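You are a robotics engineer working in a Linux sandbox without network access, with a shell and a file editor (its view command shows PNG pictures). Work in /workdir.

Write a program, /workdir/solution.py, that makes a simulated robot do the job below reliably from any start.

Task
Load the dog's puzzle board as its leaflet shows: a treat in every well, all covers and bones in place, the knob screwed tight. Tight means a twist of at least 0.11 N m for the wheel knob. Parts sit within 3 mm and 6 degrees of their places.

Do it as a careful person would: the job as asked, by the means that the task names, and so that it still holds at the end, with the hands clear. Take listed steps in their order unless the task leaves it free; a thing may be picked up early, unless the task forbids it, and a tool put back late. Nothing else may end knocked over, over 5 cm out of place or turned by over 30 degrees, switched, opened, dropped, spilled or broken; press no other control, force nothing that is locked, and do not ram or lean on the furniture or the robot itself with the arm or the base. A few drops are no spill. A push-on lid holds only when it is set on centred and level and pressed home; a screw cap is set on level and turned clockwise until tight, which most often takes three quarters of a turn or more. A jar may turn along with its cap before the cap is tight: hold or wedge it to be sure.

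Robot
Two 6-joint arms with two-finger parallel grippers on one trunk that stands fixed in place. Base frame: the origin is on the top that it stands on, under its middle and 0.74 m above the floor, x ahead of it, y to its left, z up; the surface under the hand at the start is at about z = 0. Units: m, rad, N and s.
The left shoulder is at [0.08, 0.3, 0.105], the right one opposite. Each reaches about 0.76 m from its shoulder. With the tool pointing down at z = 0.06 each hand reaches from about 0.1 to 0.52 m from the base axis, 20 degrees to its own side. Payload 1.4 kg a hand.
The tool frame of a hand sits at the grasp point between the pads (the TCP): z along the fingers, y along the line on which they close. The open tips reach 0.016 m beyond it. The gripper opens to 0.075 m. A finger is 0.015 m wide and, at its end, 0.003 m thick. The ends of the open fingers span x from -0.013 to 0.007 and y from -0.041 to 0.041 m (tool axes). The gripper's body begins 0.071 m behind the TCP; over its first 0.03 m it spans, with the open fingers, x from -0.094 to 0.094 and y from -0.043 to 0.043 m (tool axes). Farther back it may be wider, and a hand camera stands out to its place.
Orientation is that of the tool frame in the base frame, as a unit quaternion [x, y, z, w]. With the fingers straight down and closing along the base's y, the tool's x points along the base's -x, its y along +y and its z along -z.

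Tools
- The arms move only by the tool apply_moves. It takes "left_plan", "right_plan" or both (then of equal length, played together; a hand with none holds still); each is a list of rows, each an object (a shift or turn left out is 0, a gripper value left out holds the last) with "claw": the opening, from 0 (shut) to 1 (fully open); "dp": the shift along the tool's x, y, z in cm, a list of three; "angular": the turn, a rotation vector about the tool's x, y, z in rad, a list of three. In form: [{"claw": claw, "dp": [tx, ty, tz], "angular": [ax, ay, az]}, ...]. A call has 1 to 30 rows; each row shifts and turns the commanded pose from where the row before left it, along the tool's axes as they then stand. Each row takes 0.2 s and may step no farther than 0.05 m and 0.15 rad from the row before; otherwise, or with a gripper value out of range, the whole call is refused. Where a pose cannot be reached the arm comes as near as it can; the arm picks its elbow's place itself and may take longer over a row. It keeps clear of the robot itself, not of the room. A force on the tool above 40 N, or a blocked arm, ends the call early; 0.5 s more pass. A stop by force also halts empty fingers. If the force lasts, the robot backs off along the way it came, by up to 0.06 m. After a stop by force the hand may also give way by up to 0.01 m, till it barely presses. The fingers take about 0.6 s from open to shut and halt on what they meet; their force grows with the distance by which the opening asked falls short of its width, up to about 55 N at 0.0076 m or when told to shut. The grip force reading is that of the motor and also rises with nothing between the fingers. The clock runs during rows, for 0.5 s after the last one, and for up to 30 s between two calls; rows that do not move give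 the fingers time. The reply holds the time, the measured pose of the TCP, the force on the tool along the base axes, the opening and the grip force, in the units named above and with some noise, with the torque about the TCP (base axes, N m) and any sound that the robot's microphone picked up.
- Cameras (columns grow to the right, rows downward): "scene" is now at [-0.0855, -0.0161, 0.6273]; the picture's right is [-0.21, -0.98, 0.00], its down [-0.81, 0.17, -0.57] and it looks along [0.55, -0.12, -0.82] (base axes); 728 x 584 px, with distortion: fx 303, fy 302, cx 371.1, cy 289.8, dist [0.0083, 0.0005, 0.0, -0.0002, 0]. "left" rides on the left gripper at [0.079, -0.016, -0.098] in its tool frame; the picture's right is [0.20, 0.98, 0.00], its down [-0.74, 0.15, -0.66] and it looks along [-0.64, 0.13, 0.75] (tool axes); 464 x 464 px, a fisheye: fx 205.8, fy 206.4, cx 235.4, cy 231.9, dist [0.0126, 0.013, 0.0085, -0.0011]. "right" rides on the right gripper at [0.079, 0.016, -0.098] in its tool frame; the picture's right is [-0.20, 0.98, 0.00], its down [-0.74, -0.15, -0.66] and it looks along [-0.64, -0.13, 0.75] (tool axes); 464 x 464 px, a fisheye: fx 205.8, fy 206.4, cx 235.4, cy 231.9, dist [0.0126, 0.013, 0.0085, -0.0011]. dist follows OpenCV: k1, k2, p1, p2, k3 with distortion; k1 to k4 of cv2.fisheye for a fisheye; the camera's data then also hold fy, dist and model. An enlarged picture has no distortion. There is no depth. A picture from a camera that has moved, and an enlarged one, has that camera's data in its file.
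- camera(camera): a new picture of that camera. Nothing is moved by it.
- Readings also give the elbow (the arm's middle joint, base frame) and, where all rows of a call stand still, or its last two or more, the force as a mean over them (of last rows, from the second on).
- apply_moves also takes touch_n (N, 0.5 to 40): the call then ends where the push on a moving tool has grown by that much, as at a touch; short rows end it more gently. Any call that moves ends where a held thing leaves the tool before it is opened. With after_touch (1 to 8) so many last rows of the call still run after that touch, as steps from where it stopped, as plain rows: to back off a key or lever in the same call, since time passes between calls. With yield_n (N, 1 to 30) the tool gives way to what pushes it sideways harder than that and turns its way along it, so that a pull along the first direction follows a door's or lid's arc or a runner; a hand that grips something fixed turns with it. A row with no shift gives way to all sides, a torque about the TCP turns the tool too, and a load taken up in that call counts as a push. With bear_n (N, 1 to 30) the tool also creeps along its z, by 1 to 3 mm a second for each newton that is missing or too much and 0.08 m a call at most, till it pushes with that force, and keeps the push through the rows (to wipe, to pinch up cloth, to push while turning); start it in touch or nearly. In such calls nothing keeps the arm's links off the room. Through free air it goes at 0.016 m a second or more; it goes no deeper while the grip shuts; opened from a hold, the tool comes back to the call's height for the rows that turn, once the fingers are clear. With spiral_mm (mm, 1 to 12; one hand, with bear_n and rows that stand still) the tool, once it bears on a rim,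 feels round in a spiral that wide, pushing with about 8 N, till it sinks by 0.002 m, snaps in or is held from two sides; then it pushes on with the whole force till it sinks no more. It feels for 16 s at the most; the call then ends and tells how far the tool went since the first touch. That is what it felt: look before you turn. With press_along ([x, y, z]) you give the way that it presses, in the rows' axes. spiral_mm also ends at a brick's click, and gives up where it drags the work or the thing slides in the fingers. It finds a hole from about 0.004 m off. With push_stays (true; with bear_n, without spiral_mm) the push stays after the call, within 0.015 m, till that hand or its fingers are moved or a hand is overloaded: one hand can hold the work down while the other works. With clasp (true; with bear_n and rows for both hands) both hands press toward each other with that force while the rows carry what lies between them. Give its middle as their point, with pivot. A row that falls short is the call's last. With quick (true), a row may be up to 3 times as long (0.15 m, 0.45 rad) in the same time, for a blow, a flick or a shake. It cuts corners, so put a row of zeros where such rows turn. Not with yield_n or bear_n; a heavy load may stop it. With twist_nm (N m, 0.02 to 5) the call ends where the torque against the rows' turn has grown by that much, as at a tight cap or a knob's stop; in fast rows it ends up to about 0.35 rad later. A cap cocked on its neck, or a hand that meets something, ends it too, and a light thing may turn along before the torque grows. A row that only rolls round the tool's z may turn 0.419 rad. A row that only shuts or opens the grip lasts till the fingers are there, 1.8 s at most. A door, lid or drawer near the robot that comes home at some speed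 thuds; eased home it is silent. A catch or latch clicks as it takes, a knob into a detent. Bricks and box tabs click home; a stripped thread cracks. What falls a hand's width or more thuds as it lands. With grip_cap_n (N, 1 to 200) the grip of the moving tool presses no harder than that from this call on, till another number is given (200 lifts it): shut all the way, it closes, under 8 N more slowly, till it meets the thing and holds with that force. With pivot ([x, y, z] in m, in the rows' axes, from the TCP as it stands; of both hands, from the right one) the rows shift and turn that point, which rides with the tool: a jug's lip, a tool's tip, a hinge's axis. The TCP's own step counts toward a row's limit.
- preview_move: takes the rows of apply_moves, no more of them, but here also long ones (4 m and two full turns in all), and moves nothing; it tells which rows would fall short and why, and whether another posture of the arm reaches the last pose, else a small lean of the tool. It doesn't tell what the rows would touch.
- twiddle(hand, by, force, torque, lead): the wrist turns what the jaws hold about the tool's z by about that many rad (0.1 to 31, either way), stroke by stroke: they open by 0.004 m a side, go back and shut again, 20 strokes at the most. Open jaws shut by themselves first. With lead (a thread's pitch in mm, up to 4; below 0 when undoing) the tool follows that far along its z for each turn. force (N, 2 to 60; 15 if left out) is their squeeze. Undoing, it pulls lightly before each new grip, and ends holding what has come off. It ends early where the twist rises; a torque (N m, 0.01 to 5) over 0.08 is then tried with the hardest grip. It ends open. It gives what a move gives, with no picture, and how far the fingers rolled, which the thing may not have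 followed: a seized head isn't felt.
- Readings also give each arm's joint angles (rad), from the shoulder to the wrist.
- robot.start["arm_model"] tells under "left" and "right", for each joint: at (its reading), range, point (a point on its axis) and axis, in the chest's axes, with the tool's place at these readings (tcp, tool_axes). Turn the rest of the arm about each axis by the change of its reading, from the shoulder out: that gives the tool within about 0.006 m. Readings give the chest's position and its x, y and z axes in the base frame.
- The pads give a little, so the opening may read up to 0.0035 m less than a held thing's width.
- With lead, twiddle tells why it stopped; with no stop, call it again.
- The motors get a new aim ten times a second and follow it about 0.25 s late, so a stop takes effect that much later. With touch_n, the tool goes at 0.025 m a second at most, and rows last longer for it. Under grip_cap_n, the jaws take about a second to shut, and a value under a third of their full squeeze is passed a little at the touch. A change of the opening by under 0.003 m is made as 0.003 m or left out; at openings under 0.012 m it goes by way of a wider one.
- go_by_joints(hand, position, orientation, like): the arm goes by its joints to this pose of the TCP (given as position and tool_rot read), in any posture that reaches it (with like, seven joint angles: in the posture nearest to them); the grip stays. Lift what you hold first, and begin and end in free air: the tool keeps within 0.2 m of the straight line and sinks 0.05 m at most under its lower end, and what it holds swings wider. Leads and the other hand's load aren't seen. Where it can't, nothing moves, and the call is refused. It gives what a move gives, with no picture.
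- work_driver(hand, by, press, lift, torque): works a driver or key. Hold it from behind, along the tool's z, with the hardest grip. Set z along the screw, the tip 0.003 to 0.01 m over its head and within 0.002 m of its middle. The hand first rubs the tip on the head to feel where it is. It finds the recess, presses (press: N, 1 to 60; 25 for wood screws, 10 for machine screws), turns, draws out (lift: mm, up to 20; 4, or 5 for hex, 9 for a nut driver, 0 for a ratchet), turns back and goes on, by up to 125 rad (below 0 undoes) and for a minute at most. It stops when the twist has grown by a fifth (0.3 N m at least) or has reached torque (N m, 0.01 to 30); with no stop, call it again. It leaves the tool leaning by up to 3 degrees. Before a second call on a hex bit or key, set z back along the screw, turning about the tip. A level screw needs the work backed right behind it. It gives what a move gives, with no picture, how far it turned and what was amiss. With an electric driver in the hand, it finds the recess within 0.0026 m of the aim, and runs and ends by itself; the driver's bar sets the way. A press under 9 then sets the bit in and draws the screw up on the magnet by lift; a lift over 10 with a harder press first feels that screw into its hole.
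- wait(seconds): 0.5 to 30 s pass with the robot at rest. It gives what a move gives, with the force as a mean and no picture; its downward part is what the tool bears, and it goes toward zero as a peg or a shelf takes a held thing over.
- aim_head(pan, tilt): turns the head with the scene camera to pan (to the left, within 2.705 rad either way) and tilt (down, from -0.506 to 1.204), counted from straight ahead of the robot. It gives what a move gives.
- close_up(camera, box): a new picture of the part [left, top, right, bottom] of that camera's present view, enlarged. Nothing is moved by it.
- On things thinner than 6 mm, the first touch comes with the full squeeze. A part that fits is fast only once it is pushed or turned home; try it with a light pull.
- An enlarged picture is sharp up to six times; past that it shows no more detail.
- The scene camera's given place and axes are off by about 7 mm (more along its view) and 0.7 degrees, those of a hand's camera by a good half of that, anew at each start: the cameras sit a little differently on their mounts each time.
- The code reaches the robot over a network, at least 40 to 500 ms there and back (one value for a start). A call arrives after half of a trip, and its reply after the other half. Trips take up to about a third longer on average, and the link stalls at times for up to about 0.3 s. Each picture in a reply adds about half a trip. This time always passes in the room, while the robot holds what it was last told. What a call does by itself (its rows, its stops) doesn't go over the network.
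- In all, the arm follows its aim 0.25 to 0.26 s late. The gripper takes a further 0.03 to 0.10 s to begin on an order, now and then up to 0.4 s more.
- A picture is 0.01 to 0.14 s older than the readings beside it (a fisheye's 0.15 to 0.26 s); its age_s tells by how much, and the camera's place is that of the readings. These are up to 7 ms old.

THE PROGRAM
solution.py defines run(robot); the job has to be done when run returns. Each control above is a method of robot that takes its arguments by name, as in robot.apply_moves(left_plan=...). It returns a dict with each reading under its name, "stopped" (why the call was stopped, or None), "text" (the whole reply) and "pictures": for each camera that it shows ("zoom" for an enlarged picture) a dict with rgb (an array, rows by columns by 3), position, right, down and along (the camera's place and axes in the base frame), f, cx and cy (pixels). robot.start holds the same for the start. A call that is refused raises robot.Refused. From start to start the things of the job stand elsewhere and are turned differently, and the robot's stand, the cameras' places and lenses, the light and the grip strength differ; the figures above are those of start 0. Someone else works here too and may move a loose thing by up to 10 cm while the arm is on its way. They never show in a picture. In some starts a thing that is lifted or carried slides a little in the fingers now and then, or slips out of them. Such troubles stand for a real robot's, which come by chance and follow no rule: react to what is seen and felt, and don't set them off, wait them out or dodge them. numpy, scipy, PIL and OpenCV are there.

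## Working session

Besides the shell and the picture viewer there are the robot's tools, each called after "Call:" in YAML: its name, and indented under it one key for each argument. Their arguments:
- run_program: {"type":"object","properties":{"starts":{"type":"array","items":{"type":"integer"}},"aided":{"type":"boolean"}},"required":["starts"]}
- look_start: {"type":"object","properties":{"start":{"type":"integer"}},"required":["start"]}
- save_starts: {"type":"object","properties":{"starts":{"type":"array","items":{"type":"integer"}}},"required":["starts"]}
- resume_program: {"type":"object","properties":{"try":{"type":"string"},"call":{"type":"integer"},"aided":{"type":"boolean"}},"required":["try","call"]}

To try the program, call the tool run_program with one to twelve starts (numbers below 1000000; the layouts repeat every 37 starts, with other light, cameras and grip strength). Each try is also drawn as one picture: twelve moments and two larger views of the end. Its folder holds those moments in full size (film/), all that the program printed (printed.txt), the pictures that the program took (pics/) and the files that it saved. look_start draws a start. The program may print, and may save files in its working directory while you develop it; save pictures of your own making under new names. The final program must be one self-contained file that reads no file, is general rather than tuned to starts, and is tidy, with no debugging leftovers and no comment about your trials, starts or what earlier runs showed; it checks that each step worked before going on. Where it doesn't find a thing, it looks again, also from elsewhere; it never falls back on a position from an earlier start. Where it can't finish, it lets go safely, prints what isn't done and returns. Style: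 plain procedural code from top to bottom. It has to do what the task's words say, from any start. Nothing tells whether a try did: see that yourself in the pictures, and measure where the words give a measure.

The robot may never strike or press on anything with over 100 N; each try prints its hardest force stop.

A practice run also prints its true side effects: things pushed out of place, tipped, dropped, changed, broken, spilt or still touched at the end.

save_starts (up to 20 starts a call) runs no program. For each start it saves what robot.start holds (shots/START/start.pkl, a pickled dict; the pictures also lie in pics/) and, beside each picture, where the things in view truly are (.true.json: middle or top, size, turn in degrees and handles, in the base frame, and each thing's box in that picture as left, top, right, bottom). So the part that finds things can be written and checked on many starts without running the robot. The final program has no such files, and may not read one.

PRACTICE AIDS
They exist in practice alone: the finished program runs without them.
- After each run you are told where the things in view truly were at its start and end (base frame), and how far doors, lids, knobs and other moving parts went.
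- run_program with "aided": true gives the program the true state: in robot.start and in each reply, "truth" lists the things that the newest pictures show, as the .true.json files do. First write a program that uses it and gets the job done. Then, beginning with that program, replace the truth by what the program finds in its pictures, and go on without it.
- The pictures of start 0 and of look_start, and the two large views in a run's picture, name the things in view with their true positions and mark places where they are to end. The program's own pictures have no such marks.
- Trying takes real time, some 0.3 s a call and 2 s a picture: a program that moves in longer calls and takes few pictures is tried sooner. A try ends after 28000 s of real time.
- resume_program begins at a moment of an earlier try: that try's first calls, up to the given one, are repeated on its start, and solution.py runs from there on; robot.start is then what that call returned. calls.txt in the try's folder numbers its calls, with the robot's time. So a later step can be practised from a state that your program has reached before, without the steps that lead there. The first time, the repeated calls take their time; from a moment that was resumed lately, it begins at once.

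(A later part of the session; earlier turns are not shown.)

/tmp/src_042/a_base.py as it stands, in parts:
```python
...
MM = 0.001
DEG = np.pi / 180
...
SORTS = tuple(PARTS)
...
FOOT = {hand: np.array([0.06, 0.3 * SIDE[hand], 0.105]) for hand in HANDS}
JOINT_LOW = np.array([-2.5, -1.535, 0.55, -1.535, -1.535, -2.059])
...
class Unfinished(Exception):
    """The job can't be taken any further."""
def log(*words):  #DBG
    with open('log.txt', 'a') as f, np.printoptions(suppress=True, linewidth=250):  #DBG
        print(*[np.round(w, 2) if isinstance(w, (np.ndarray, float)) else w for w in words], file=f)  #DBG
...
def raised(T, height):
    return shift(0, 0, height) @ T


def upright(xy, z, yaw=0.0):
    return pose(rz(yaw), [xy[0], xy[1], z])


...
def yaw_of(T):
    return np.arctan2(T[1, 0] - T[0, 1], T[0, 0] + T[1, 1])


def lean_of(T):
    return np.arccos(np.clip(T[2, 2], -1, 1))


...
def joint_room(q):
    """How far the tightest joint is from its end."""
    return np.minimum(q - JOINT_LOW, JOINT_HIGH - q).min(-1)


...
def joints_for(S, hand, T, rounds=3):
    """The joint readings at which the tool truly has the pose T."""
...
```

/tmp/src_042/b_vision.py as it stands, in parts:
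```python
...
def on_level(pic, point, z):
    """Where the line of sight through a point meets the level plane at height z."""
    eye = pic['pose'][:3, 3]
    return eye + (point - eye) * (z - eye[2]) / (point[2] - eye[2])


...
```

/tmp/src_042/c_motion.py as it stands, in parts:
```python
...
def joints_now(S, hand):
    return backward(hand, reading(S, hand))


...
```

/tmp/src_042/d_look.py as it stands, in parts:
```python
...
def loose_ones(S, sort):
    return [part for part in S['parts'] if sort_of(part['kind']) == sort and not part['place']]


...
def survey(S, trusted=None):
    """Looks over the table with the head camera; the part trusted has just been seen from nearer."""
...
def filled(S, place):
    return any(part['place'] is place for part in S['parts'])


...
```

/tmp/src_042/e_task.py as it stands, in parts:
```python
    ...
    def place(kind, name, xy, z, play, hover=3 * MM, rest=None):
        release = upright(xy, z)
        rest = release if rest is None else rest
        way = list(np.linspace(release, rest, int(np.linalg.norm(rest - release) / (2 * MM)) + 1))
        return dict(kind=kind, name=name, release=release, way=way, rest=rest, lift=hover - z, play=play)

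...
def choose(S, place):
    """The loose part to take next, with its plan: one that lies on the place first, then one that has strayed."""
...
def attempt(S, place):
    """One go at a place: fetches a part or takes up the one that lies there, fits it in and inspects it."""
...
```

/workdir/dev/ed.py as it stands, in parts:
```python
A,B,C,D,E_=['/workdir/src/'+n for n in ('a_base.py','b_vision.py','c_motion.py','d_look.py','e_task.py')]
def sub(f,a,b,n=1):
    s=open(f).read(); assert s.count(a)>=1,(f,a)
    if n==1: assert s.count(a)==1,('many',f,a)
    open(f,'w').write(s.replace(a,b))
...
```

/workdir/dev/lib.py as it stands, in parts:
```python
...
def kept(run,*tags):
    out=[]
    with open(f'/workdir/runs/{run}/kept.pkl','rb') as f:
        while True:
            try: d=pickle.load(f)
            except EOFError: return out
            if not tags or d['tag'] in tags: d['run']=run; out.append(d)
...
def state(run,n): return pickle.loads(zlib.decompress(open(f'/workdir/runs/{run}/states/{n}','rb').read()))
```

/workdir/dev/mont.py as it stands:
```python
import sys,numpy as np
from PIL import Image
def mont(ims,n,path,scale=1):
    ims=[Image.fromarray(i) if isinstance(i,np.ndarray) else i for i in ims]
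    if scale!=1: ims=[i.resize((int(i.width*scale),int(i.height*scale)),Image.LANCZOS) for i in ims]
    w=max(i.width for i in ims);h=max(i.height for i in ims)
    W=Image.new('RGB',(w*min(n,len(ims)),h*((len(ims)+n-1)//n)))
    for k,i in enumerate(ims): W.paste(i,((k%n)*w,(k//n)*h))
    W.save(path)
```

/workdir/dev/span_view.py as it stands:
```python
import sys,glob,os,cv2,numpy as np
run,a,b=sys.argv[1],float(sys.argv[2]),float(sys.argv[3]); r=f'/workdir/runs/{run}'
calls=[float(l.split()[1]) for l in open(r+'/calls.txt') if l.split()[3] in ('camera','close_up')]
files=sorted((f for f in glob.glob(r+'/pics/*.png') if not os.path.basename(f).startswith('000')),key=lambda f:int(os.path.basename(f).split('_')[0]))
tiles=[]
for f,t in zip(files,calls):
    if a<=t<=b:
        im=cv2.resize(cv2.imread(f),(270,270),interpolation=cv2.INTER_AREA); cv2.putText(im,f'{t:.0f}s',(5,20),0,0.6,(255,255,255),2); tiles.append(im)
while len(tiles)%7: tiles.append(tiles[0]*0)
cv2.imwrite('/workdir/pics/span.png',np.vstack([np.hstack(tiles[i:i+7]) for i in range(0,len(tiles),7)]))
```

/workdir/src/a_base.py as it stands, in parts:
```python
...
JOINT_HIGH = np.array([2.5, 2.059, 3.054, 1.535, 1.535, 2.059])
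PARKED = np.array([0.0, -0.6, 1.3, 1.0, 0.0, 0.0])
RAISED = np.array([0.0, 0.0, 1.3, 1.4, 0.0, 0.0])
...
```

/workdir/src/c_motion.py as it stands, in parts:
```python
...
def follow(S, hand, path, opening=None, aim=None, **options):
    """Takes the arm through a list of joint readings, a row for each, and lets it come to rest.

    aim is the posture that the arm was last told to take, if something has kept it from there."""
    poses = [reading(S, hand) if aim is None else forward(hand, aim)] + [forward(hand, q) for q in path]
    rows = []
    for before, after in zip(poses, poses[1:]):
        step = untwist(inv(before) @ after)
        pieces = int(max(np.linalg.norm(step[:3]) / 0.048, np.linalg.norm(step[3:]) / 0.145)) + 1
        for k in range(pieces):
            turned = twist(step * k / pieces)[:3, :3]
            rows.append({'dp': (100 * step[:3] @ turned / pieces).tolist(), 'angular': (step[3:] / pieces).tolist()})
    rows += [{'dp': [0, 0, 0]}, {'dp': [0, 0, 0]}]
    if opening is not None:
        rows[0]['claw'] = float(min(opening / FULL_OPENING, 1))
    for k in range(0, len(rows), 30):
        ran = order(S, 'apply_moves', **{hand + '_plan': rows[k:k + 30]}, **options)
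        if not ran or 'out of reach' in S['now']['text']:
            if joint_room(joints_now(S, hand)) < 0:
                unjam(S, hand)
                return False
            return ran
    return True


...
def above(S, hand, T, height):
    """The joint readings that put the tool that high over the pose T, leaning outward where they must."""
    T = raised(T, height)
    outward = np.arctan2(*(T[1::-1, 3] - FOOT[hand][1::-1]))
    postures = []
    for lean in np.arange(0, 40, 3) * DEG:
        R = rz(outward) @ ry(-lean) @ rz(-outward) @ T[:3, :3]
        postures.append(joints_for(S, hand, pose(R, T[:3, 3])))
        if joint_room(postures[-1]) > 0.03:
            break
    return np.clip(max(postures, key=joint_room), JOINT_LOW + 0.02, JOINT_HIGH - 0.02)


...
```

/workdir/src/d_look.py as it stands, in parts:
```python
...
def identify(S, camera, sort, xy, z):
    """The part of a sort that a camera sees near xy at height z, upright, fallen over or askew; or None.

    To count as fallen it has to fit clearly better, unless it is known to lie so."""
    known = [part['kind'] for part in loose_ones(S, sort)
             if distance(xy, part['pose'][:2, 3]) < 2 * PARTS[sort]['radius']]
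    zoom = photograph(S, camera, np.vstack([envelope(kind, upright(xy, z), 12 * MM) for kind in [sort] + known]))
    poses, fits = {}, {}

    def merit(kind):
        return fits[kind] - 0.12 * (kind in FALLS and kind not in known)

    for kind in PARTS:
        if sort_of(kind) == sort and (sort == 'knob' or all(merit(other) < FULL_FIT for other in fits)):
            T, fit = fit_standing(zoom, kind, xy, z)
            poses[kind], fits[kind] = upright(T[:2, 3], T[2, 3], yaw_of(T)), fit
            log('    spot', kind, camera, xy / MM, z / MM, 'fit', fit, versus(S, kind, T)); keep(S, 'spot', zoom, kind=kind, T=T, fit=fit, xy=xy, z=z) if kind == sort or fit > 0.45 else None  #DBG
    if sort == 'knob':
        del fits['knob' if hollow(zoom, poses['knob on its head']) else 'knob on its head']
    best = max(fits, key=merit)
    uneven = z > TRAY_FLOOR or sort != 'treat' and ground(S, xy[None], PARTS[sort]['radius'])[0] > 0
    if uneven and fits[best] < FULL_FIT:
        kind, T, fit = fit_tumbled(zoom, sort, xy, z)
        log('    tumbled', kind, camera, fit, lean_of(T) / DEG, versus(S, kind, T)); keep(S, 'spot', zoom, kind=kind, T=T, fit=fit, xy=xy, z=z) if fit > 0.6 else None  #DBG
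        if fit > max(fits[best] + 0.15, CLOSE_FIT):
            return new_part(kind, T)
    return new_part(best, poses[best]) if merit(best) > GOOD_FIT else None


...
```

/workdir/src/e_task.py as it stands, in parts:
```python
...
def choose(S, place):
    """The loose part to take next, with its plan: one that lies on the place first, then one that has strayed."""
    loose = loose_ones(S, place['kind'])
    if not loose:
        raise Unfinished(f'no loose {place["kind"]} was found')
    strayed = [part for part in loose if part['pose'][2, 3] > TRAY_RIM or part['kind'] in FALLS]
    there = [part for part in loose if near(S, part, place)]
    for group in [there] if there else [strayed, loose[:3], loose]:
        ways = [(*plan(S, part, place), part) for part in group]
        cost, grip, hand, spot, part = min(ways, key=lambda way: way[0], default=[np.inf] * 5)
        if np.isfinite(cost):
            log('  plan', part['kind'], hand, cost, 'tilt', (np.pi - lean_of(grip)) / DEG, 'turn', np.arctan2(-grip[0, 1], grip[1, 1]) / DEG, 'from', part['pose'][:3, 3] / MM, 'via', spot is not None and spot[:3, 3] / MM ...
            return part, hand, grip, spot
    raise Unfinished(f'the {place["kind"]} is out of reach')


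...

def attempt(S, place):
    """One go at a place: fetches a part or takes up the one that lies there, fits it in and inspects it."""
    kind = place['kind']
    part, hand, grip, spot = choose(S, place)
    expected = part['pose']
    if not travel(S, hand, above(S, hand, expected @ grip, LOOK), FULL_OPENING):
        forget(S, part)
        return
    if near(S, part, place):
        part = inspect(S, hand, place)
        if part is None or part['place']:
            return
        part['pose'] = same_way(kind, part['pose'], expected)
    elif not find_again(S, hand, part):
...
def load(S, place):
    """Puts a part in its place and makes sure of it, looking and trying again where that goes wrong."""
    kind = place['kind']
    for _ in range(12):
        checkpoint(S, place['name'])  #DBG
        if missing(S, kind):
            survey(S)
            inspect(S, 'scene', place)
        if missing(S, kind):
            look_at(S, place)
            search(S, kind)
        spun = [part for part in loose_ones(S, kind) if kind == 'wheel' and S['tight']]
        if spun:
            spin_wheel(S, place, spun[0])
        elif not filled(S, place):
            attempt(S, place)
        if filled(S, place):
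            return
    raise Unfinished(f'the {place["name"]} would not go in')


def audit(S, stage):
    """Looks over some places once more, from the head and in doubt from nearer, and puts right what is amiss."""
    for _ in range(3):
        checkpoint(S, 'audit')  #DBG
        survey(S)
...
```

Call:
resume_program:
  try: "043_start751053"
  call: 341
  aided: true

```text
start 751053: the program ran to its end; ended at 539 s after 25 calls; force stops 0; side effects: none; picture: runs/045_start751053/film.png
truly, at the start (base frame, m): puzzle board middle [0.293, 0.021, 0.033], turned 179.0 degrees; dog treat middle [0.324, 0.333, 0.01], turned -122.0 degrees; dog treat middle [0.379, 0.331, 0.01], turned -99.0 degrees; dog treat middle [0.408, 0.378, 0.01], turned -76.0 degrees; dog treat middle [0.382, 0.426, 0.01], turned -53.0 degrees; dog treat middle [0.327, 0.428, 0.01], turned -30.0 degrees; dog treat middle [0.298, 0.381, 0.01], turned -7.0 degrees; dog treat middle [0.353, 0.38, 0.01], turned 16.0 degrees; puzzle wheel middle [0.492, -0.188, 0.011], turned -177.0 degrees; hiding cup middle [0.358, 0.192, 0.021], turned 143.0 degrees; hiding cup middle [0.472, 0.196, 0.021], turned -107.0 degrees; puzzle slider middle [0.315, -0.208, 0.014], turned -169.0 degrees; locking bone middle [0.157, -0.233, 0.011], turned -49.0 degrees; puzzle slider middle [0.359, -0.322, 0.014], turned 12.0 degrees; locking bone middle [0.203, -0.339, 0.011], turned -102.0 degrees; wheel knob middle [0.528, 0.007, 0.011], turned 26.0 degrees
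truly, at the end (base frame, m): puzzle board middle [0.293, 0.021, 0.033], turned 179.0 degrees; dog treat middle [0.166, -0.004, 0.018], turned -70.0 degrees; dog treat middle [0.287, 0.065, 0.018], turned -76.0 degrees; dog treat middle [0.223, -0.005, 0.018], turned -112.0 degrees; dog treat middle [0.287, -0.02, 0.018], turned 15.0 degrees; puzzle wheel middle [0.385, 0.02, 0.044], turned 179.0 degrees; hiding cup middle [0.358, 0.192, 0.021], turned 143.0 degrees; hiding cup middle [0.472, 0.196, 0.021], turned -107.0 degrees; puzzle slider middle [0.315, -0.208, 0.014], turned -169.0 degrees; locking bone middle [0.157, -0.233, 0.011], turned -49.0 degrees; puzzle slider middle [0.359, -0.322, 0.014], turned 12.0 degrees; locking bone middle [0.203, -0.339, 0.011], turned -102.0 degrees; wheel knob middle [0.528, 0.007, 0.011], turned 26.0 degrees
Not done: knob, cup 1, cup 2, slider 1, slider 2, bone 1, bone 2 (test).
```

```bash
cd /workdir && cat runs/045_start751053/log.txt | cut -c1-260
```

```text
knob time 503.5 call 341
  plan knob left 7.58 tilt 35.0 turn -80.0 from [537.63   5.35  -0.56] via False
    travel left risk 26.97 height 0.06 in 0.0
      miss [ 5.79  3.58 -3.31] [  0.51   6.59 -12.41   6.94  -0.31  -0.11]
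time_s: 518.8
left_position: [0.5376, 0.0231, 0.0631]
left_tool_rot: [0.619, 0.724, -0.217, 0.215]
left_contact_force: [4.0, -2.3, -0.8]
left_mean force: [0.53, 0.12, -0.1]
left_moment: [0.03, 0.09, 0.02]
left_grip_width: 0.0749
left_gripper_force: 0.0
left_joint angles: [0.424, 1.147, 0.0, 0.339, 1.326, 1.035, -0.899]
left_elbow: [0.297, 0.1929, 0.214]
right_position: [0.2756, -0.3018, 0.4745]
right_tool_rot: [0.001, 0.753, 0.004, 0.658]
right_contact_force: [0.0, 1.7, -0.1]
right_mean force: [-0.24, 1.3, -0.32]
right_moment: [0.03, 0.03, -0.03]
right_grip_width: 0.0317
right_gripper_force: 0
   burst None 0.23 221.15 134.67 117 1047 [507.  139.9  97.9] [0] None [[0.528, 0.007, 0.011]]
   burst None 0.25 225.23 143.75 125 1101 [507.1 139.9  97.9] [0] None [[0.528, 0.007, 0.011]]
   burst None 0.24 230.92 160.18 146 920 [506.1 140.5  96.3] [0] None [[0.528, 0.007, 0.011]]
   burst None 0.24 231.18 161.49 143 965 [506.1 140.5  96.3] [0] None [[0.528, 0.007, 0.011]]
   burst None 0.24 231.23 160.66 143 1002 [506.1 140.5  96.3] [0] None [[0.528, 0.007, 0.011]]
   burst None 0.25 231.19 160.41 143 1010 [506.1 140.5  96.3] [0] None [[0.528, 0.007, 0.011]]
time_s: 522.0
left_position: [0.5336, 0.0174, 0.0602]
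left_tool_rot: [0.626, 0.71, -0.214, 0.241]
left_contact_force: [-12.7, 4.6, -3.4]
left_mean force: [-3.5, 1.36, -1.54]
left_moment: [-0.04, -0.08, 0.02]
left_grip_width: 0.0448
left_gripper_force: 0.0
left_joint angles: [0.435, 0.951, 0.0, 0.745, 1.059, 1.026, -0.902]
left_elbow: [0.2731, 0.2011, 0.258]
right_position: [0.2756, -0.3018, 0.4745]
right_tool_rot: [0.001, 0.753, 0.004, 0.658]
right_contact_force: [-0.4, 1.2, -0.6]
right_mean force: [0.08, 1.03, -0.32]
right_moment: [0.04, 0.01, -0.05]
right_grip_width: 0.0317
right_gripper_for
   burst None 0.23 245.67 203.99 195 310 [501.1 136.7  88.3] [0] None [[0.528, 0.007, 0.011]]
   burst None 0.26 251.28 192.9 179 842 [501.4 136.6  88.7] [0] None [[0.528, 0.007, 0.011]]
   burst None 0.24 245.69 175.65 165 758 [501.3 136.6  88.6] [0] None [[0.528, 0.007, 0.011]]
   burst None 0.24 236.57 158.63 143 963 [502.7 136.1  90.6] [0] None [[0.528, 0.007, 0.011]]
   burst None 0.25 235.12 151.26 136 1056 [504.5 135.1  86.2] [0] None [[0.528, 0.007, 0.011]]
   burst None 0.24 231.39 156.01 140 1057 [504.5 135.2  86.3] [0] None [[0.528, 0.007, 0.011]]
   burst None 0.26 241.43 122.81 104 1145 [499.8 136.2 118.2] [0] None [[0.528, 0.007, 0.011]]
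   burst None 0.24 241.75 121.53 102 1216 [499.8 136.2 118.2] [0] None [[0.528, 0.007, 0.011]]
   burst None 0.26 241.59 121.8 103 1203 [499.8 136.2 118.2] [0] None [[0.528, 0.007, 0.011]]
   burst None 0.24 241.77 122.23 103 1167 [499.8 136.2 118.2] [0] None [[0.528, 0.007, 0.011]]
   burst None 0.23 241.68 121.71 103 1201 [499.8 136.2 118.2] [0] None [[0.528, 0.007, 0.011]]
   burst None 0.24 241.58 122.1 103 1179 [499.8 136.2 118.2] [0] None [[0.528, 0.007, 0.011]]
UNFINISHED ['knob', 'cup 1', 'cup 2', 'slider 1', 'slider 2', 'bone 1', 'bone 2'] test
END 539.2 1.92
```

```bash
cd /workdir && cat > /tmp/k7.py <<'EOF'
import sys; sys.path.insert(0,'/workdir/dev')
from lib import *
import os
rows=[]
for run in sorted(glob.glob('/workdir/runs/04[23]_start*')):
    run=os.path.basename(run)
    ns=sorted(int(x) for x in os.listdir(f'/workdir/runs/{run}/states')); S=state(run,ns[0]); last=None
    for d in kept(run,'spot','near','held'):
        if d['hand'] is None: continue
        q=joints_for(S,d['hand'],d['tool'],6)
        if d['tag']=='spot' and d['kind'] in SORTS: last=(d,q)
        if d['tag']=='near' and last: rows.append((run,d['kind'],d['time'],last[1][2],q[2],np.linalg.norm(d['T'][:3,3]-last[0]['T'][:3,3])/MM,d['fit'],180-lean_of(d['tool'])/DEG,180-lean_of(last[0]['tool'])/DEG))
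a=np.array([r[3:] for r in rows]); print(len(a)); print(np.percentile(a[:,0],[0,1,2,5,10,25,50]),np.percentile(a[:,1],[0,1,2,5,10,25,50]))
for r in sorted(rows,key=lambda r:r[3])[:30]: print(r[:3],np.round(r[3:],2))
EOF
python /tmp/k7.py; grep -h "miss \[" runs/04[23]_start*/log.txt | grep "^      miss" | python -c "
import sys,re,numpy as np
v=np.array([[float(x) for x in re.sub(r'[\[\]]',' ',l).split()[1:]] for l in sys.stdin]); print(len(v)); print(np.percentile(abs(v),[50,90,99,99.8,100],axis=0).round(1))"
```

```text
386
[0.41 0.62 0.64 0.71 0.85 1.19 1.71] [0.64 0.71 0.76 0.83 0.95 1.29 1.81]
('043_start751053', 'knob', 521.9) [ 0.41  0.87  0.86  0.   35.02 34.61]
('043_start489767', 'cup', 821.1) [ 0.56  0.76  1.08  1.   15.76 16.31]
('042_start7777', 'wheel', 476.8) [ 0.59  0.79  0.26  0.98 28.3  29.47]
('042_start34', 'cup', 1004.0) [ 0.61  0.73  0.94  0.98 22.96 22.98]
('043_start862612', 'wheel', 375.8) [ 0.62  0.76  0.74  0.99 16.05 15.91]
('042_start70', 'knob', 488.8) [0.62 0.79 0.56 0.81 7.76 8.16]
('043_start683846', 'cup', 909.8) [ 0.62  0.73  0.3   0.99 15.64 16.08]
('042_start34', 'slider', 1062.3) [ 0.63  0.67  1.14  0.96  8.   11.27]
('042_start33', 'knob', 503.1) [0.65 0.79 1.3  0.82 7.9  8.06]
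('043_start683846', 'knob', 506.9) [0.65 0.82 1.12 0.93 8.06 7.62]
('043_start862612', 'cup', 886.5) [ 0.66  0.81  0.33  0.94 22.81 23.07]
('042_start36', 'cup', 1034.4) [0.66 0.79 1.36 0.97 7.74 8.  ]
('042_start126', 'bone', 1270.8) [ 0.66  0.64  0.34  0.99 23.2  26.04]
('043_start47098', 'cup', 819.6) [ 0.67  0.8   0.46  0.7  28.44 29.31]
('043_start12217', 'wheel', 563.4) [ 0.67  0.79  0.67  0.99 28.74 29.54]
('043_start28711', 'cup', 813.4) [0.68 0.8  1.06 0.94 7.79 7.95]
('043_start489767', 'wheel', 371.2) [0.69 0.82 0.39 0.98 1.09 0.6 ]
('043_start47098', 'slider', 852.0) [ 0.69  0.69  0.33  1.    7.81 11.49]
('042_start1017', 'slider', 905.1) [0.69 0.89 0.34 1.   7.66 7.97]
('042_start4096', 'bone', 1144.8) [ 0.71  0.68  3.15  1.    7.83 10.54]
('042_start70', 'wheel', 384.3) [0.73 0.9  0.54 0.99 0.73 0.66]
('042_start113', 'knob', 535.2) [0.74 0.88 0.37 0.89 7.84 7.76]
('042_start4096', 'cup', 876.5) [0.74 0.72 0.42 1.   8.19 9.71]
('043_start840457', 'knob', 478.4) [0.76 0.88 0.65 0.93 7.79 8.18]
('043_start744227', 'knob', 527.7) [0.77 0.88 0.42 0.88 0.37 0.58]
('043_start47098', 'slider', 866.8) [0.78 0.94 1.25 1.   0.54 0.15]
('043_start862612', 'slider', 1021.5) [ 0.79  0.95  0.39  0.94 34.68 34.91]
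('043_start489767', 'knob', 451.4) [0.79 0.87 1.06 0.87 0.15 0.59]
('042_start33', 'wheel', 416.6) [0.8  0.9  0.96 0.99 0.07 0.25]
('043_start528810', 'treat', 448.7) [0.8  0.98 1.03 0.97 7.78 8.01]
1293
[[ 1.   0.9  1.7  0.2  0.3  0.4  0.3  0.2  0.2]
 [ 2.4  2.3  4.2  0.4  0.8  1.   0.8  0.5  0.5]
 [ 4.5  3.8  6.6  0.8  1.2  2.3  1.5  0.8  0.9]
 [ 5.3  4.3  8.3  1.1  1.7  2.9  3.6  1.   1.4]
 [10.5  6.  13.9  2.   4.7  9.7  5.6  1.5  1.6]]
```

```bash
cd /workdir && grep -n "def on_level" -A8 src/b_vision.py && python - <<'EOF'
import sys; sys.path.insert(0,'dev')
from ed import *
sub(A,"""PARKED = np.array(""","""STRETCHED_ELBOW = 0.72
PARKED = np.array(""")
sub(C,"""    aim is the posture that the arm was last told to take, if something has kept it from there.\"\"\"
""","""    aim is the posture that the arm was last told to take, if something has kept it from there.
    A stretched arm swings on for longer than its readings show.\"\"\"
""")
sub(C,"""    rows += [{'dp': [0, 0, 0]}, {'dp': [0, 0, 0]}]
    if opening""","""    stretched = min(joints_now(S, hand)[2], path[-1][2]) < STRETCHED_ELBOW
    rows += [{'dp': [0, 0, 0]} for _ in range(9 if stretched else 2)]
    if opening""")
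sub(C,"""    T = raised(T, height)
    outward = np.arctan2(*(T[1::-1, 3] - FOOT[hand][1::-1]))
""","""    def ease(q):
        return min(joint_room(q), q[2] - STRETCHED_ELBOW)

    T = raised(T, height)
    outward = np.arctan2(*(T[1::-1, 3] - FOOT[hand][1::-1]))
""")
sub(C,"""        if joint_room(postures[-1]) > 0.03:
            break
    return np.clip(max(postures, key=joint_room), JOINT_LOW""","""        if ease(postures[-1]) > 0.03:
            break
    return np.clip(max(postures, key=ease), JOINT_LOW""")
sub(D,"""            poses[kind], fits[kind] = upright(T[:2, 3], T[2, 3], yaw_of(T)), fit
""","""            level = max(T[2, 3], z - 2 * MM)
            poses[kind], fits[kind] = upright(on_level(zoom, T[:3, 3], level), level, yaw_of(T)), fit
""")
sub(E_,'''    """The loose part to take next, with its plan: one that lies on the place first, then one that has strayed."""
    loose = loose_ones(S, place['kind'])
    if not loose:
        raise Unfinished(f'no loose {place["kind"]} was found')
''','''    """The loose part to take next, with its plan, or None. One on the place goes first, then one that has strayed."""
    loose = loose_ones(S, place['kind'])
''')
sub(E_,"""            return part, hand, grip, spot
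    raise Unfinished(f'the {place["kind"]} is out of reach')
""","""            return part, hand, grip, spot
    return None
""")
sub(E_,'''def attempt(S, place):
    """One go at a place: fetches a part or takes up the one that lies there, fits it in and inspects it."""
    kind = place['kind']
    part, hand, grip, spot = choose(S, place)
''','''def attempt(S, place, part, hand, grip, spot):
    """One go at a place: fetches a part or takes up the one that lies there, fits it in and inspects it."""
    kind = place['kind']
''')
sub(E_,"""    kind = place['kind']
    for _ in range(12):
        checkpoint""","""    kind = place['kind']
    doubts = 0
    for _ in range(12):
        checkpoint""")
sub(E_,"""        elif not filled(S, place):
            attempt(S, place)
""","""        elif not filled(S, place):
            way = choose(S, place)
            if way:
                attempt(S, place, *way)
            elif doubts < 2:
                log('   NO PLAN', kind)  #DBG
                doubts += 1
                survey(S)
            else:
                raise Unfinished(f'no loose {kind} was found within reach')
""")
EOF
grep -n "follow(" src/*.py | cut -c1-170
```

```text
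47:def on_level(pic, point, z):
48-    """Where the line of sight through a point meets the level plane at height z."""
49-    eye = pic['pose'][:3, 3]
50-    return eye + (point - eye) * (z - eye[2]) / (point[2] - eye[2])
51-
52-
53-def in_view(pic, uv, margin=3):
54-    rows, columns = pic['value'].shape
55-    u, v = uv[..., 0], uv[..., 1]
src/c_motion.py:160:def follow(S, hand, path, opening=None, aim=None, **options):
src/c_motion.py:198:    return follow(S, hand, lines(S, hand, [T], pace), **options)
src/c_motion.py:205:    if all(joint_room(joints_for(S, hand, T)) > -0.01 for T in corners) and follow(S, hand, path):
src/c_motion.py:207:        follow(S, hand, [joints_now(S, hand)], aim=path[-1])
src/c_motion.py:224:            follow(S, hand, [joints_now(S, hand)], aim=joints_for(S, hand, shift(*lead) @ now))
src/c_motion.py:302:    done = follow(S, hand, through(hand, best[1]), opening)
src/c_motion.py:315:        follow(S, hand, through(hand, [start, lifted(S, hand, start, 0.14), np.r_[start[0], RAISED[1:]], RAISED, PARKED]))
src/e_task.py:194:    follow(S, hand, path + list(np.linspace(path[-1], above(S, hand, tool, LOOK), 3)[1:]))
src/e_task.py:501:        ran = follow(S, hand, steps, aim=aim, twist_nm=TIGHT if limit is None else 3 * TIGHT)
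src/e_task.py:508:        follow(S, hand, [joints_now(S, hand)], aim=aim)
src/e_task.py:539:        follow(S, hand, [joints_for(S, hand, tool_at(a)) for a in yaws[yaws > yaw - DEG][::-1]])
```

```bash
cd /workdir && awk '/^wheel time/{f=1} /^knob time/{f=0} f' runs/043_start489767/log.txt | cut -c1-230 | head -90
```

```text
wheel time 358.8 call 275
  plan wheel right 1.17 tilt 0.0 turn 90.0 from [ 518.76 -341.63    1.23] via False
    travel right risk 1.56 height 0.06 in 0.5
      miss [ 3.28 -2.32 -1.13] [-0.37  0.5  -0.72 -0.34 -0.23  0.08]
    spot wheel right [ 525.16 -329.03] 0.0 fit 0.98 vs [-10.3, -8.0, 1.1, -0.7]
    near look 0.98 [0.28 0.26 0.08] vs [-10.0, -7.8, 1.2, -0.7]
      settle [ 1.47 -0.46  2.85] [ 0.2  -0.07 -0.04]
      settle [-1.48 -0.74 -2.87] [-0.12 -0.02 -0.05]
      settle [0.63 0.03 2.43] [ 0.32 -0.26  0.06]
    gripped 27.4 20.5
    travel right risk 0.0 height 0.15 in 0.0
      miss [-0.7   1.1   2.76] [-0.05  0.74 -1.84  1.35 -0.58 -0.04]
      board 568 585 [ 0.04 -2.24  0.19 -0.15  0.22  0.21]
      held 0.94 [-0.35  0.65 -0.03 -0.14 -0.13  0.1 ]
     miss [-1.81 -0.43 17.56 -1.48  1.91 -0.11]
      settle [-1.2  -1.7  -0.74] [0.45 0.15 0.11]
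      settle [-1.06 -0.67 -2.94] [ 0.2  -0.25  0.01]
      settle [2.64 2.91 1.93] [-0.72  0.19  0.02]
      settle [ 0.01 -1.47 -3.9 ] [ 0.36 -0.21  0.26]
      board 604 625 [-0.21  1.99  0.47 -0.11  0.14 -0.27]
      held 0.96 [ 0.04 -0.07 -0.15  0.02 -0.08  0.02]
     miss [ 1.24 -0.36 -4.34  0.25 -0.25  0.02]
      settle [2.37 3.63 5.23] [-1.26  0.3  -0.1 ]
      settle [-1.31 -0.57 -3.51] [ 0.41 -0.21 -0.11]
      settle [2.14 0.9  1.11] [-0.4   0.18 -0.01]
      settle [-2.65 -3.03 -1.26] [ 0.51 -0.26 -0.11]
      board 603 629 [ 0.58  0.04  0.43 -0.12  0.11  0.12]
      held 0.97 [-0.01  0.02  0.    0.15  0.09  0.02]
     miss [ 3.4   1.76 -1.22  0.18 -0.34  0.02]
      settle [-0.11 -0.58 -0.94] [-0.05  0.06  0.08]
      settle [-0.11 -0.58 -0.94] [-0.05  0.06  0.08]
      settle [-0.11 -0.58 -0.94] [-0.05  0.06  0.08]
      settle [-0.08  0.65  0.12] [-0.14  0.11 -0.08]
      board 587 607 [ 0.57 -0.82  0.51 -0.15 -0.06  0.05]
      held 0.95 [ 0.01 -0.    0.11  0.09  0.12  0.02]
     miss [-0.8   0.2   0.16 -0.2   0.41  0.04]
      settle [ 0.15 -1.43 -0.27] [-0.28 -0.02  0.11]
      settle [ 0.16 -0.52  0.29] [-0.31  0.14 -0.04]
      settle [0.56 0.09 1.04] [-0.5   0.26 -0.04]
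      settle [-1.32 -1.37 -2.83] [ 0.13 -0.    0.02]
      board 601 625 [-0.55 -0.33  0.64 -0.25  0.1   0.06]
      held 0.96 [ 0.01 -0.02 -0.11 -0.07 -0.04 -0.04]
     miss [ 2.41  1.14 -3.07  0.13 -0.36 -0.12]
   SHORT 406.3 3 ['right hand out of reach, approached as far as the arm can: row 1 (row 1: joint 4 at its end (1 is at the shoulder); short by 0.006 m and 0.0 rad)']
      settle [-1.56 -1.89 -3.08] [ 0.36 -0.13  0.12]
      settle [1.52 1.78 3.13] [-0.91  0.39  0.13]
      settle [-3.15 -2.79 -2.83] [ 0.55 -0.26  0.05]
      settle [-0.73 -0.21 -4.12] [ 0.26 -0.08  0.22]
      board 596 621 [ 0.28  0.69  0.45 -0.2   0.07 -0.14]
      held 0.96 [-0.01  0.05  0.11  0.14  0.12  0.01]
     miss [ 0.58 -0.64 -3.82 -0.09 -0.09 -0.07]
   SHORT 410.8 3 ['right hand out of reach, approached as far as the arm can: row 1 (row 1: joint 4 at its end (1 is at the shoulder); short by 0.006 m and 0.0 rad)']
      settle [-0.84  0.33 -3.81] [0.09 0.09 0.07]
      settle [1.63 1.9  0.93] [-0.7   0.31  0.07]
      settle [-2.95 -1.43 -1.48] [ 0.19  0.03 -0.19]
   SHORT 413.9 3 ['right hand out of reach, approached as far as the arm can: row 1 (row 1: joint 4 at its end (1 is at the shoulder); short by 0.005 m and 0.0 rad)']
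      settle [-3.05 -1.43 -1.48] [ 0.19  0.03 -0.19]
      board 604 630 [ 0.01  0.03  0.47 -0.16  0.09  0.04]
      held 0.96 [-0.01 -0.01 -0.    0.18  0.07 -0.01]
     miss [ 3.47  0.06 -1.49 -0.13 -0.02  0.14]
      settle [-1.52 -1.66  0.63] [-0.42  0.28 -0.14]
   SHORT 416.1 3 ['right hand out of reach, approached as far as the arm can: row 1 (row 1: joint 4 at its end (1 is at the shoulder); short by 0.003 m and 0.017 rad)']
      settle [-1.53 -1.76  0.54] [-0.42  0.28 -0.14]
      settle [0.59 0.34 0.75] [-0.77  0.36 -0.14]
      settle [0.59 0.34 0.75] [-0.77  0.36 -0.14]
      board 583 601 [-0.19  1.16  0.17 -0.06  0.05 -0.01]
      held 0.96 [0.02 0.03 0.11 0.02 0.05 0.02]
     miss [-0.87 -1.3   1.16 -0.51  0.82  0.16]
      settle [-1.34 -1.13 -3.08] [-0.1   0.19  0.24]
   SHORT 420.7 3 ['right hand out of reach, approached as far as the arm can: row 1 (row 1: joint 4 at its end (1 is at the shoulder); short by 0.006 m and 0.0 rad)']
      settle [-1.34 -1.23 -3.07] [-0.1   0.19  0.24]
      settle [ 0.17 -0.02 -1.23] [-0.56  0.08  0.08]
      settle [ 0.17 -0.02 -1.23] [-0.56  0.08  0.08]
      pressed [-0.   -1.27  5.84] [-4.6, -3.9, -0.2]
      board 563 586 [-0.03  0.97  0.68 -0.08  0.09 -0.11]
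      held 0.95 [-0.04 -0.15  0.27 -0.44 -0.13 -0.23]
     miss [ 0.6   0.53  0.28 -0.02  0.03 -0.45]
      board 588 604 [-0.76 -1.39  0.64 -0.18  0.31  0.1 ]
     check right wheel 0.99 [ 0.79 -0.    0.21  0.08 -0.11 -1.92] vs [-3.3, -5.6, 0.8, -0.9]
```

```bash
cd /workdir && grep -n "WHEEL\|NOT SEATED\|spin wheel\|pinched\|BLOCKED\| time \|check .* wheel\|END" runs/043_start840457/log.txt | cut -c1-230 | sed -n 9,80p
```

```text
291:audit time 405.1 call 266
313:wheel time 413.5 call 286
353:     check right wheel 0.99 [-0.43  0.39  0.18 -0.14 -0.12  0.11] vs [-2.1, 8.1, 0.5, 2.6]
354:knob time 471.6 call 324
433:   WHEEL 816.0 460 [(120.0, [0.254, -0.051, 0.044])]
436:cup 1 time 818.3 call 464
462:cup 2 time 850.9 call 488
499:slider 1 time 906.9 call 524
546:slider 2 time 973.8 call 574
589:bone 1 time 1048.2 call 623
609:   WHEEL 1080.6 641 [(122.0, [0.255, -0.052, 0.044])]
616:bone 2 time 1086.2 call 649
655:audit time 1132.9 call 679
660:     check scene wheel 0.97 [-0.12 -0.4   0.39 -0.16  0.06 49.77] vs [-2.8, 7.7, 0.4, 2.3]
661:   NOT SEATED wheel
676:     check right wheel 0.97 [ 0.16 -0.66  0.41 -0.13 -0.12 49.88] vs [-2.5, 8.1, 0.6, 2.5]
677:   NOT SEATED wheel
678:wheel time 1152.1 call 694
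679:   spin wheel right 49.88 0.0
692:   WHEEL 1173.1 705 [(107.0, [0.254, -0.052, 0.044])]
693:    pinched 5.6
695:     check right wheel 0.8 [-0.23 -0.4   0.28 -0.04  0.07 20.39] vs [-2.2, 8.0, 0.7, -12.0]
696:   NOT SEATED wheel
697:wheel time 1176.7 call 710
698:   spin wheel right 20.39 0.0
708:   BLOCKED [  0.75  -0.6  -11.69] [0.7, 0.9, 7.3] [103.56]
710:     check right wheel 1.0 [-0.17 -0.49  0.24  0.06 -0.05 34.58] vs [-1.5, 7.6, 0.7, 2.0]
711:   NOT SEATED wheel
712:wheel time 1195.5 call 722
713:   spin wheel left 34.58 0.0
725:   WHEEL 1229.4 735 [(92.0, [0.254, -0.052, 0.044])]
726:    pinched 5.6
728:     check left wheel 1.0 [-0.58 -0.45  0.08  0.06  0.08 19.39] vs [-1.9, 7.1, 0.5, 2.0]
729:   NOT SEATED wheel
730:wheel time 1233.0 call 740
731:   spin wheel left 19.39 0.0
743:   WHEEL 1254.8 750 [(77.0, [0.254, -0.052, 0.044])]
744:    pinched 5.6
746:     check left wheel 0.84 [-0.58 -0.11  0.   -0.09  0.02  2.66] vs [-2.7, 7.1, 0.6, 0.2]
747:audit time 1258.5 call 755
752:     check scene wheel 0.97 [-0.83  0.22  0.4  -0.14 -0.01  4.41] vs [-2.5, 7.1, 0.4, 1.9]
753:   NOT SEATED wheel
768:     check left wheel 1.0 [-0.49 -0.08  0.19  0.08 -0.03  4.37] vs [-3.2, 6.6, 0.3, 1.9]
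769:   NOT SEATED wheel
770:wheel time 1281.7 call 772
771:   spin wheel left 4.37 0.0
784:   WHEEL 1306.0 784 [(73.0, [0.254, -0.052, 0.044])]
785:    pinched 5.6
787:     check left wheel 1.0 [-0.39 -0.03 -0.05  0.06  0.11  0.47] vs [-3.9, 6.5, 0.4, 1.9]
788:audit time 1309.6 call 789
793:     check scene wheel 0.97 [-0.6   0.28  0.39 -0.14 -0.01  0.32] vs [-2.5, 7.4, 0.4, 1.8]
805:END 1319.1 72.36
```

```bash
cd /workdir && sed -n 354,436p runs/043_start840457/log.txt | grep -v "settle\|      board" | cut -c1-200; for f in runs/04[23]_start*/log.txt; do echo -n "$(basename $(dirname $f)) "; grep "check scene wheel" $f | head -1 | cut -c1-90; done
```

```text
knob time 471.6 call 324
  plan knob right 0.95 tilt 8.0 turn 140.0 from [502.33 -58.56  -0.23] via False
    travel right risk 0.0 height 0.08 in 0.0
      miss [-1.37  1.39  5.14] [ 0.25 -0.62 -0.01  0.18  0.06  0.43]
    spot knob right [502.33 -58.56] 0.0 fit 0.89 vs [0.2, 16.0, 0.9, 0.0]
    spot knob on its side right [502.33 -58.56] 0.0 fit 0.45 vs [-0.3, 16.8, -4.1, -118.8]
        [ spot 182 ]
    spot knob on its head right [502.33 -58.56] 0.0 fit 0.89 vs [0.3, 16.0, -6.3, 0.0]
    near look 0.93 [-0.03 -0.65  0.1 ] vs [0.2, 15.4, 1.0, 0.0]
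    gripped 29.2 16.5
    travel right risk 0.0 height 0.06 in 0.0
      miss [ 2.1   1.33 -1.32] [-0.22  0.8  -0.58  0.04  0.01  0.1 ]
      held 0.92 [ 1.79 -0.24  0.65 -0.06  0.46  0.  ]
     miss [ 1.9   0.42 13.92 -0.4  -0.11 -0.38]
      held 0.9 [-0.04  0.05  0.12 -0.1   0.15 -0.  ]
     miss [-0.04  0.92  0.33  0.08 -0.21  0.29]
      held 0.91 [-0.04 -0.02  0.13 -0.05 -0.02  0.  ]
     miss [ 0.06 -0.83  0.85  0.08  0.08 -0.19]
      held 0.9 [ 0.    0.05 -0.01 -0.05 -0.05 -0.  ]
     miss [-0.53 -0.04  0.09  0.03 -0.06  0.18]
      pressed [ 0.34 -0.58  6.1 ] [-1.3, -0.3, 3.1]
      held 0.91 [-0.11  0.   -0.24 -0.07 -0.08 -0.  ]
     miss [ 0.01  0.2   0.32  0.   -0.22  0.26]
     stroke 200 of 200 turns 0.56 felt 0.04 None [0.1, 0.4, -0.1] vs [-1.3, 6.7, -0.2, 0.0]
     stroke 205 of 205 turns 1.12 felt 0.07 None [0.0, 0.0, -0.2] vs [-1.7, 6.9, 0.2, 0.0]
     stroke 205 of 205 turns 1.69 felt 0.04 None [1.8, 1.4, 1.8] vs [-2.8, 7.6, 0.6, 0.0]
     stroke 205 of 205 turns 2.26 felt 0.08 None [1.5, 2.2, 0.7] vs [-2.4, 7.6, 0.6, 0.0]
     stroke 205 of 205 turns 2.83 felt 0.05 None [0.1, -0.8, 0.3] vs [-2.8, 7.5, 0.1, 0.0]
     stroke 205 of 205 turns 3.4 felt 0.04 None [-0.6, 0.6, 1.4] vs [-1.5, 7.2, 0.3, 0.0]
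     stroke 205 of 205 turns 3.97 felt 0.03 None [0.7, 2.1, 1.1] vs [-1.6, 7.1, 0.4, 0.0]
     stroke 205 of 205 turns 4.54 felt 0.01 None [2.1, 1.8, 1.4] vs [-1.9, 7.3, 0.3, 0.0]
     stroke 205 of 205 turns 5.11 felt 0.04 None [0.7, 0.5, 0.3] vs [-3.0, 8.2, 1.1, 0.0]
     stroke 205 of 205 turns 5.68 felt 0.03 None [1.5, 2.5, 0.4] vs [-1.9, 8.0, 0.1, 0.0]
   STOPPED apply_moves 797.4 stopped in row 30 (right hand): the torque grew by the amount asked; the commanded pose is now the measured one
     stroke 140 of 205 turns 6.07 felt -0.01 None [-0.7, -0.7, 0.3] vs [-1.8, 7.0, -0.2, 0.0]
     stroke 10 of 60 turns 6.1 felt 0.31 0.24 [0.9, 1.2, 0.3] vs [-1.9, 8.3, 0.5, 0.0]
   WHEEL 816.0 460 [(120.0, [0.254, -0.051, 0.044])]
     check right knob 0.98 [-0.01  0.06  0.68 -0.09  0.04  0.  ] vs [-2.5, 8.4, 0.8, 0.0]
cup 1 time 818.3 call 464
042_start1017      check scene wheel 1.0 [ 0.02 -0.37  0.2   0.13  0.03 -1.76] vs [-0.9, 5.2, 0.2, 1.7]
042_start113      check scene wheel 0.96 [ 0.41  0.01  0.35 -0.08  0.04 -0.11] vs [-2.6, 7.5, 0.4, 2.3]
042_start126      check scene wheel 0.99 [0.12 0.02 0.22 0.07 0.04 0.72] vs [7.9, -8.2, 0.2, -1.8]
042_start33      check scene wheel 0.99 [ 0.41  0.41  0.09  0.06  0.02 -0.77] vs [6.7, -9.4, 0.1, -1.5
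042_start34      check scene wheel 1.0 [-0.24  0.12  0.52  0.07 -0.1  -0.56] vs [-5.0, 3.3, 0.5, 1.8]
042_start36      check scene wheel 0.99 [-0.28 -0.25  0.21  0.08  0.01 -0.12] vs [-6.9, -8.8, 0.2, -2.
042_start4096      check scene wheel 0.0 [-4.03  2.48  3.03 -0.   -0.   -0.  ] vs [82.9, 489.0, 36.0, 13
042_start61      check scene wheel 1.0 [-0.4  -0.46  0.18  0.02  0.06 -0.65] vs [7.8, -1.9, 0.2, -0.6]
042_start70      check scene wheel 0.99 [ 0.72  0.2   0.2   0.05  0.03 -0.32] vs [6.9, -8.8, 0.2, -2.2
042_start7777      check scene wheel 0.99 [-0.32  0.67  0.22  0.08 -0.02  1.  ] vs [-10.7, 1.8, 0.2, 0.9
042_start9001      check scene wheel 1.0 [ 0.11  0.33  0.14  0.13  0.03 -1.32] vs [8.5, -0.1, 0.1, 0.2]
042_start98      check scene wheel 1.0 [-0.57 -0.48  0.14  0.05  0.01 -0.05] vs [7.3, -1.0, 0.1, -1.0]
043_start12217      check scene wheel 0.99 [ 0.23  0.7   0.12  0.06 -0.01  0.62] vs [-11.0, 1.9, 0.1, 0.5
043_start28711      check scene wheel 0.99 [-0.22  0.56  0.23  0.07 -0.   -0.93] vs [-7.0, -9.3, 0.2, -1.
043_start302536      check scene wheel 1.0 [0.78 0.08 0.19 0.03 0.04 0.36] vs [7.8, -0.8, 0.2, -0.4]
043_start47098      check scene wheel 1.0 [-0.2   0.48  0.45  0.02 -0.11  0.79] vs [-4.2, 3.6, 0.5, 2.1]
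043_start489767      check scene wheel 1.0 [ 1.12  0.03  0.33  0.01  0.08 -2.01] vs [-4.8, -6.6, 0.3, -1.1
043_start528810      check scene wheel 0.98 [-0.4   0.26  0.39 -0.09 -0.1  -0.25] vs [-3.6, -3.4, 0.4, -0.
043_start683846      check scene wheel 1.0 [-0.39 -0.21  0.21  0.06  0.03 -0.08] vs [-1.0, 3.8, 0.2, 0.8]
043_start744227      check scene wheel 1.0 [-0.31 -0.48  0.18  0.13 -0.02  0.42] vs [-13.5, 3.6, 0.2, 0.5]
043_start751053 043_start840457      check scene wheel 0.97 [-0.12 -0.4   0.39 -0.16  0.06 49.77] vs [-2.8, 7.7, 0.4, 2.3]
043_start851646      check scene wheel 0.97 [-0.08 -0.1   0.17 -0.12  0.02 -0.53] vs [5.2, 5.6, 0.2, 1.4]
043_start862612      check scene wheel 1.0 [ 0.06 -0.07  0.19 -0.01  0.05 -0.01] vs [4.7, -1.9, 0.2, 0.2]
```

```bash
cd /workdir && python dev/span_view.py 043_start840457 480 820
```

```text
(no output)
```

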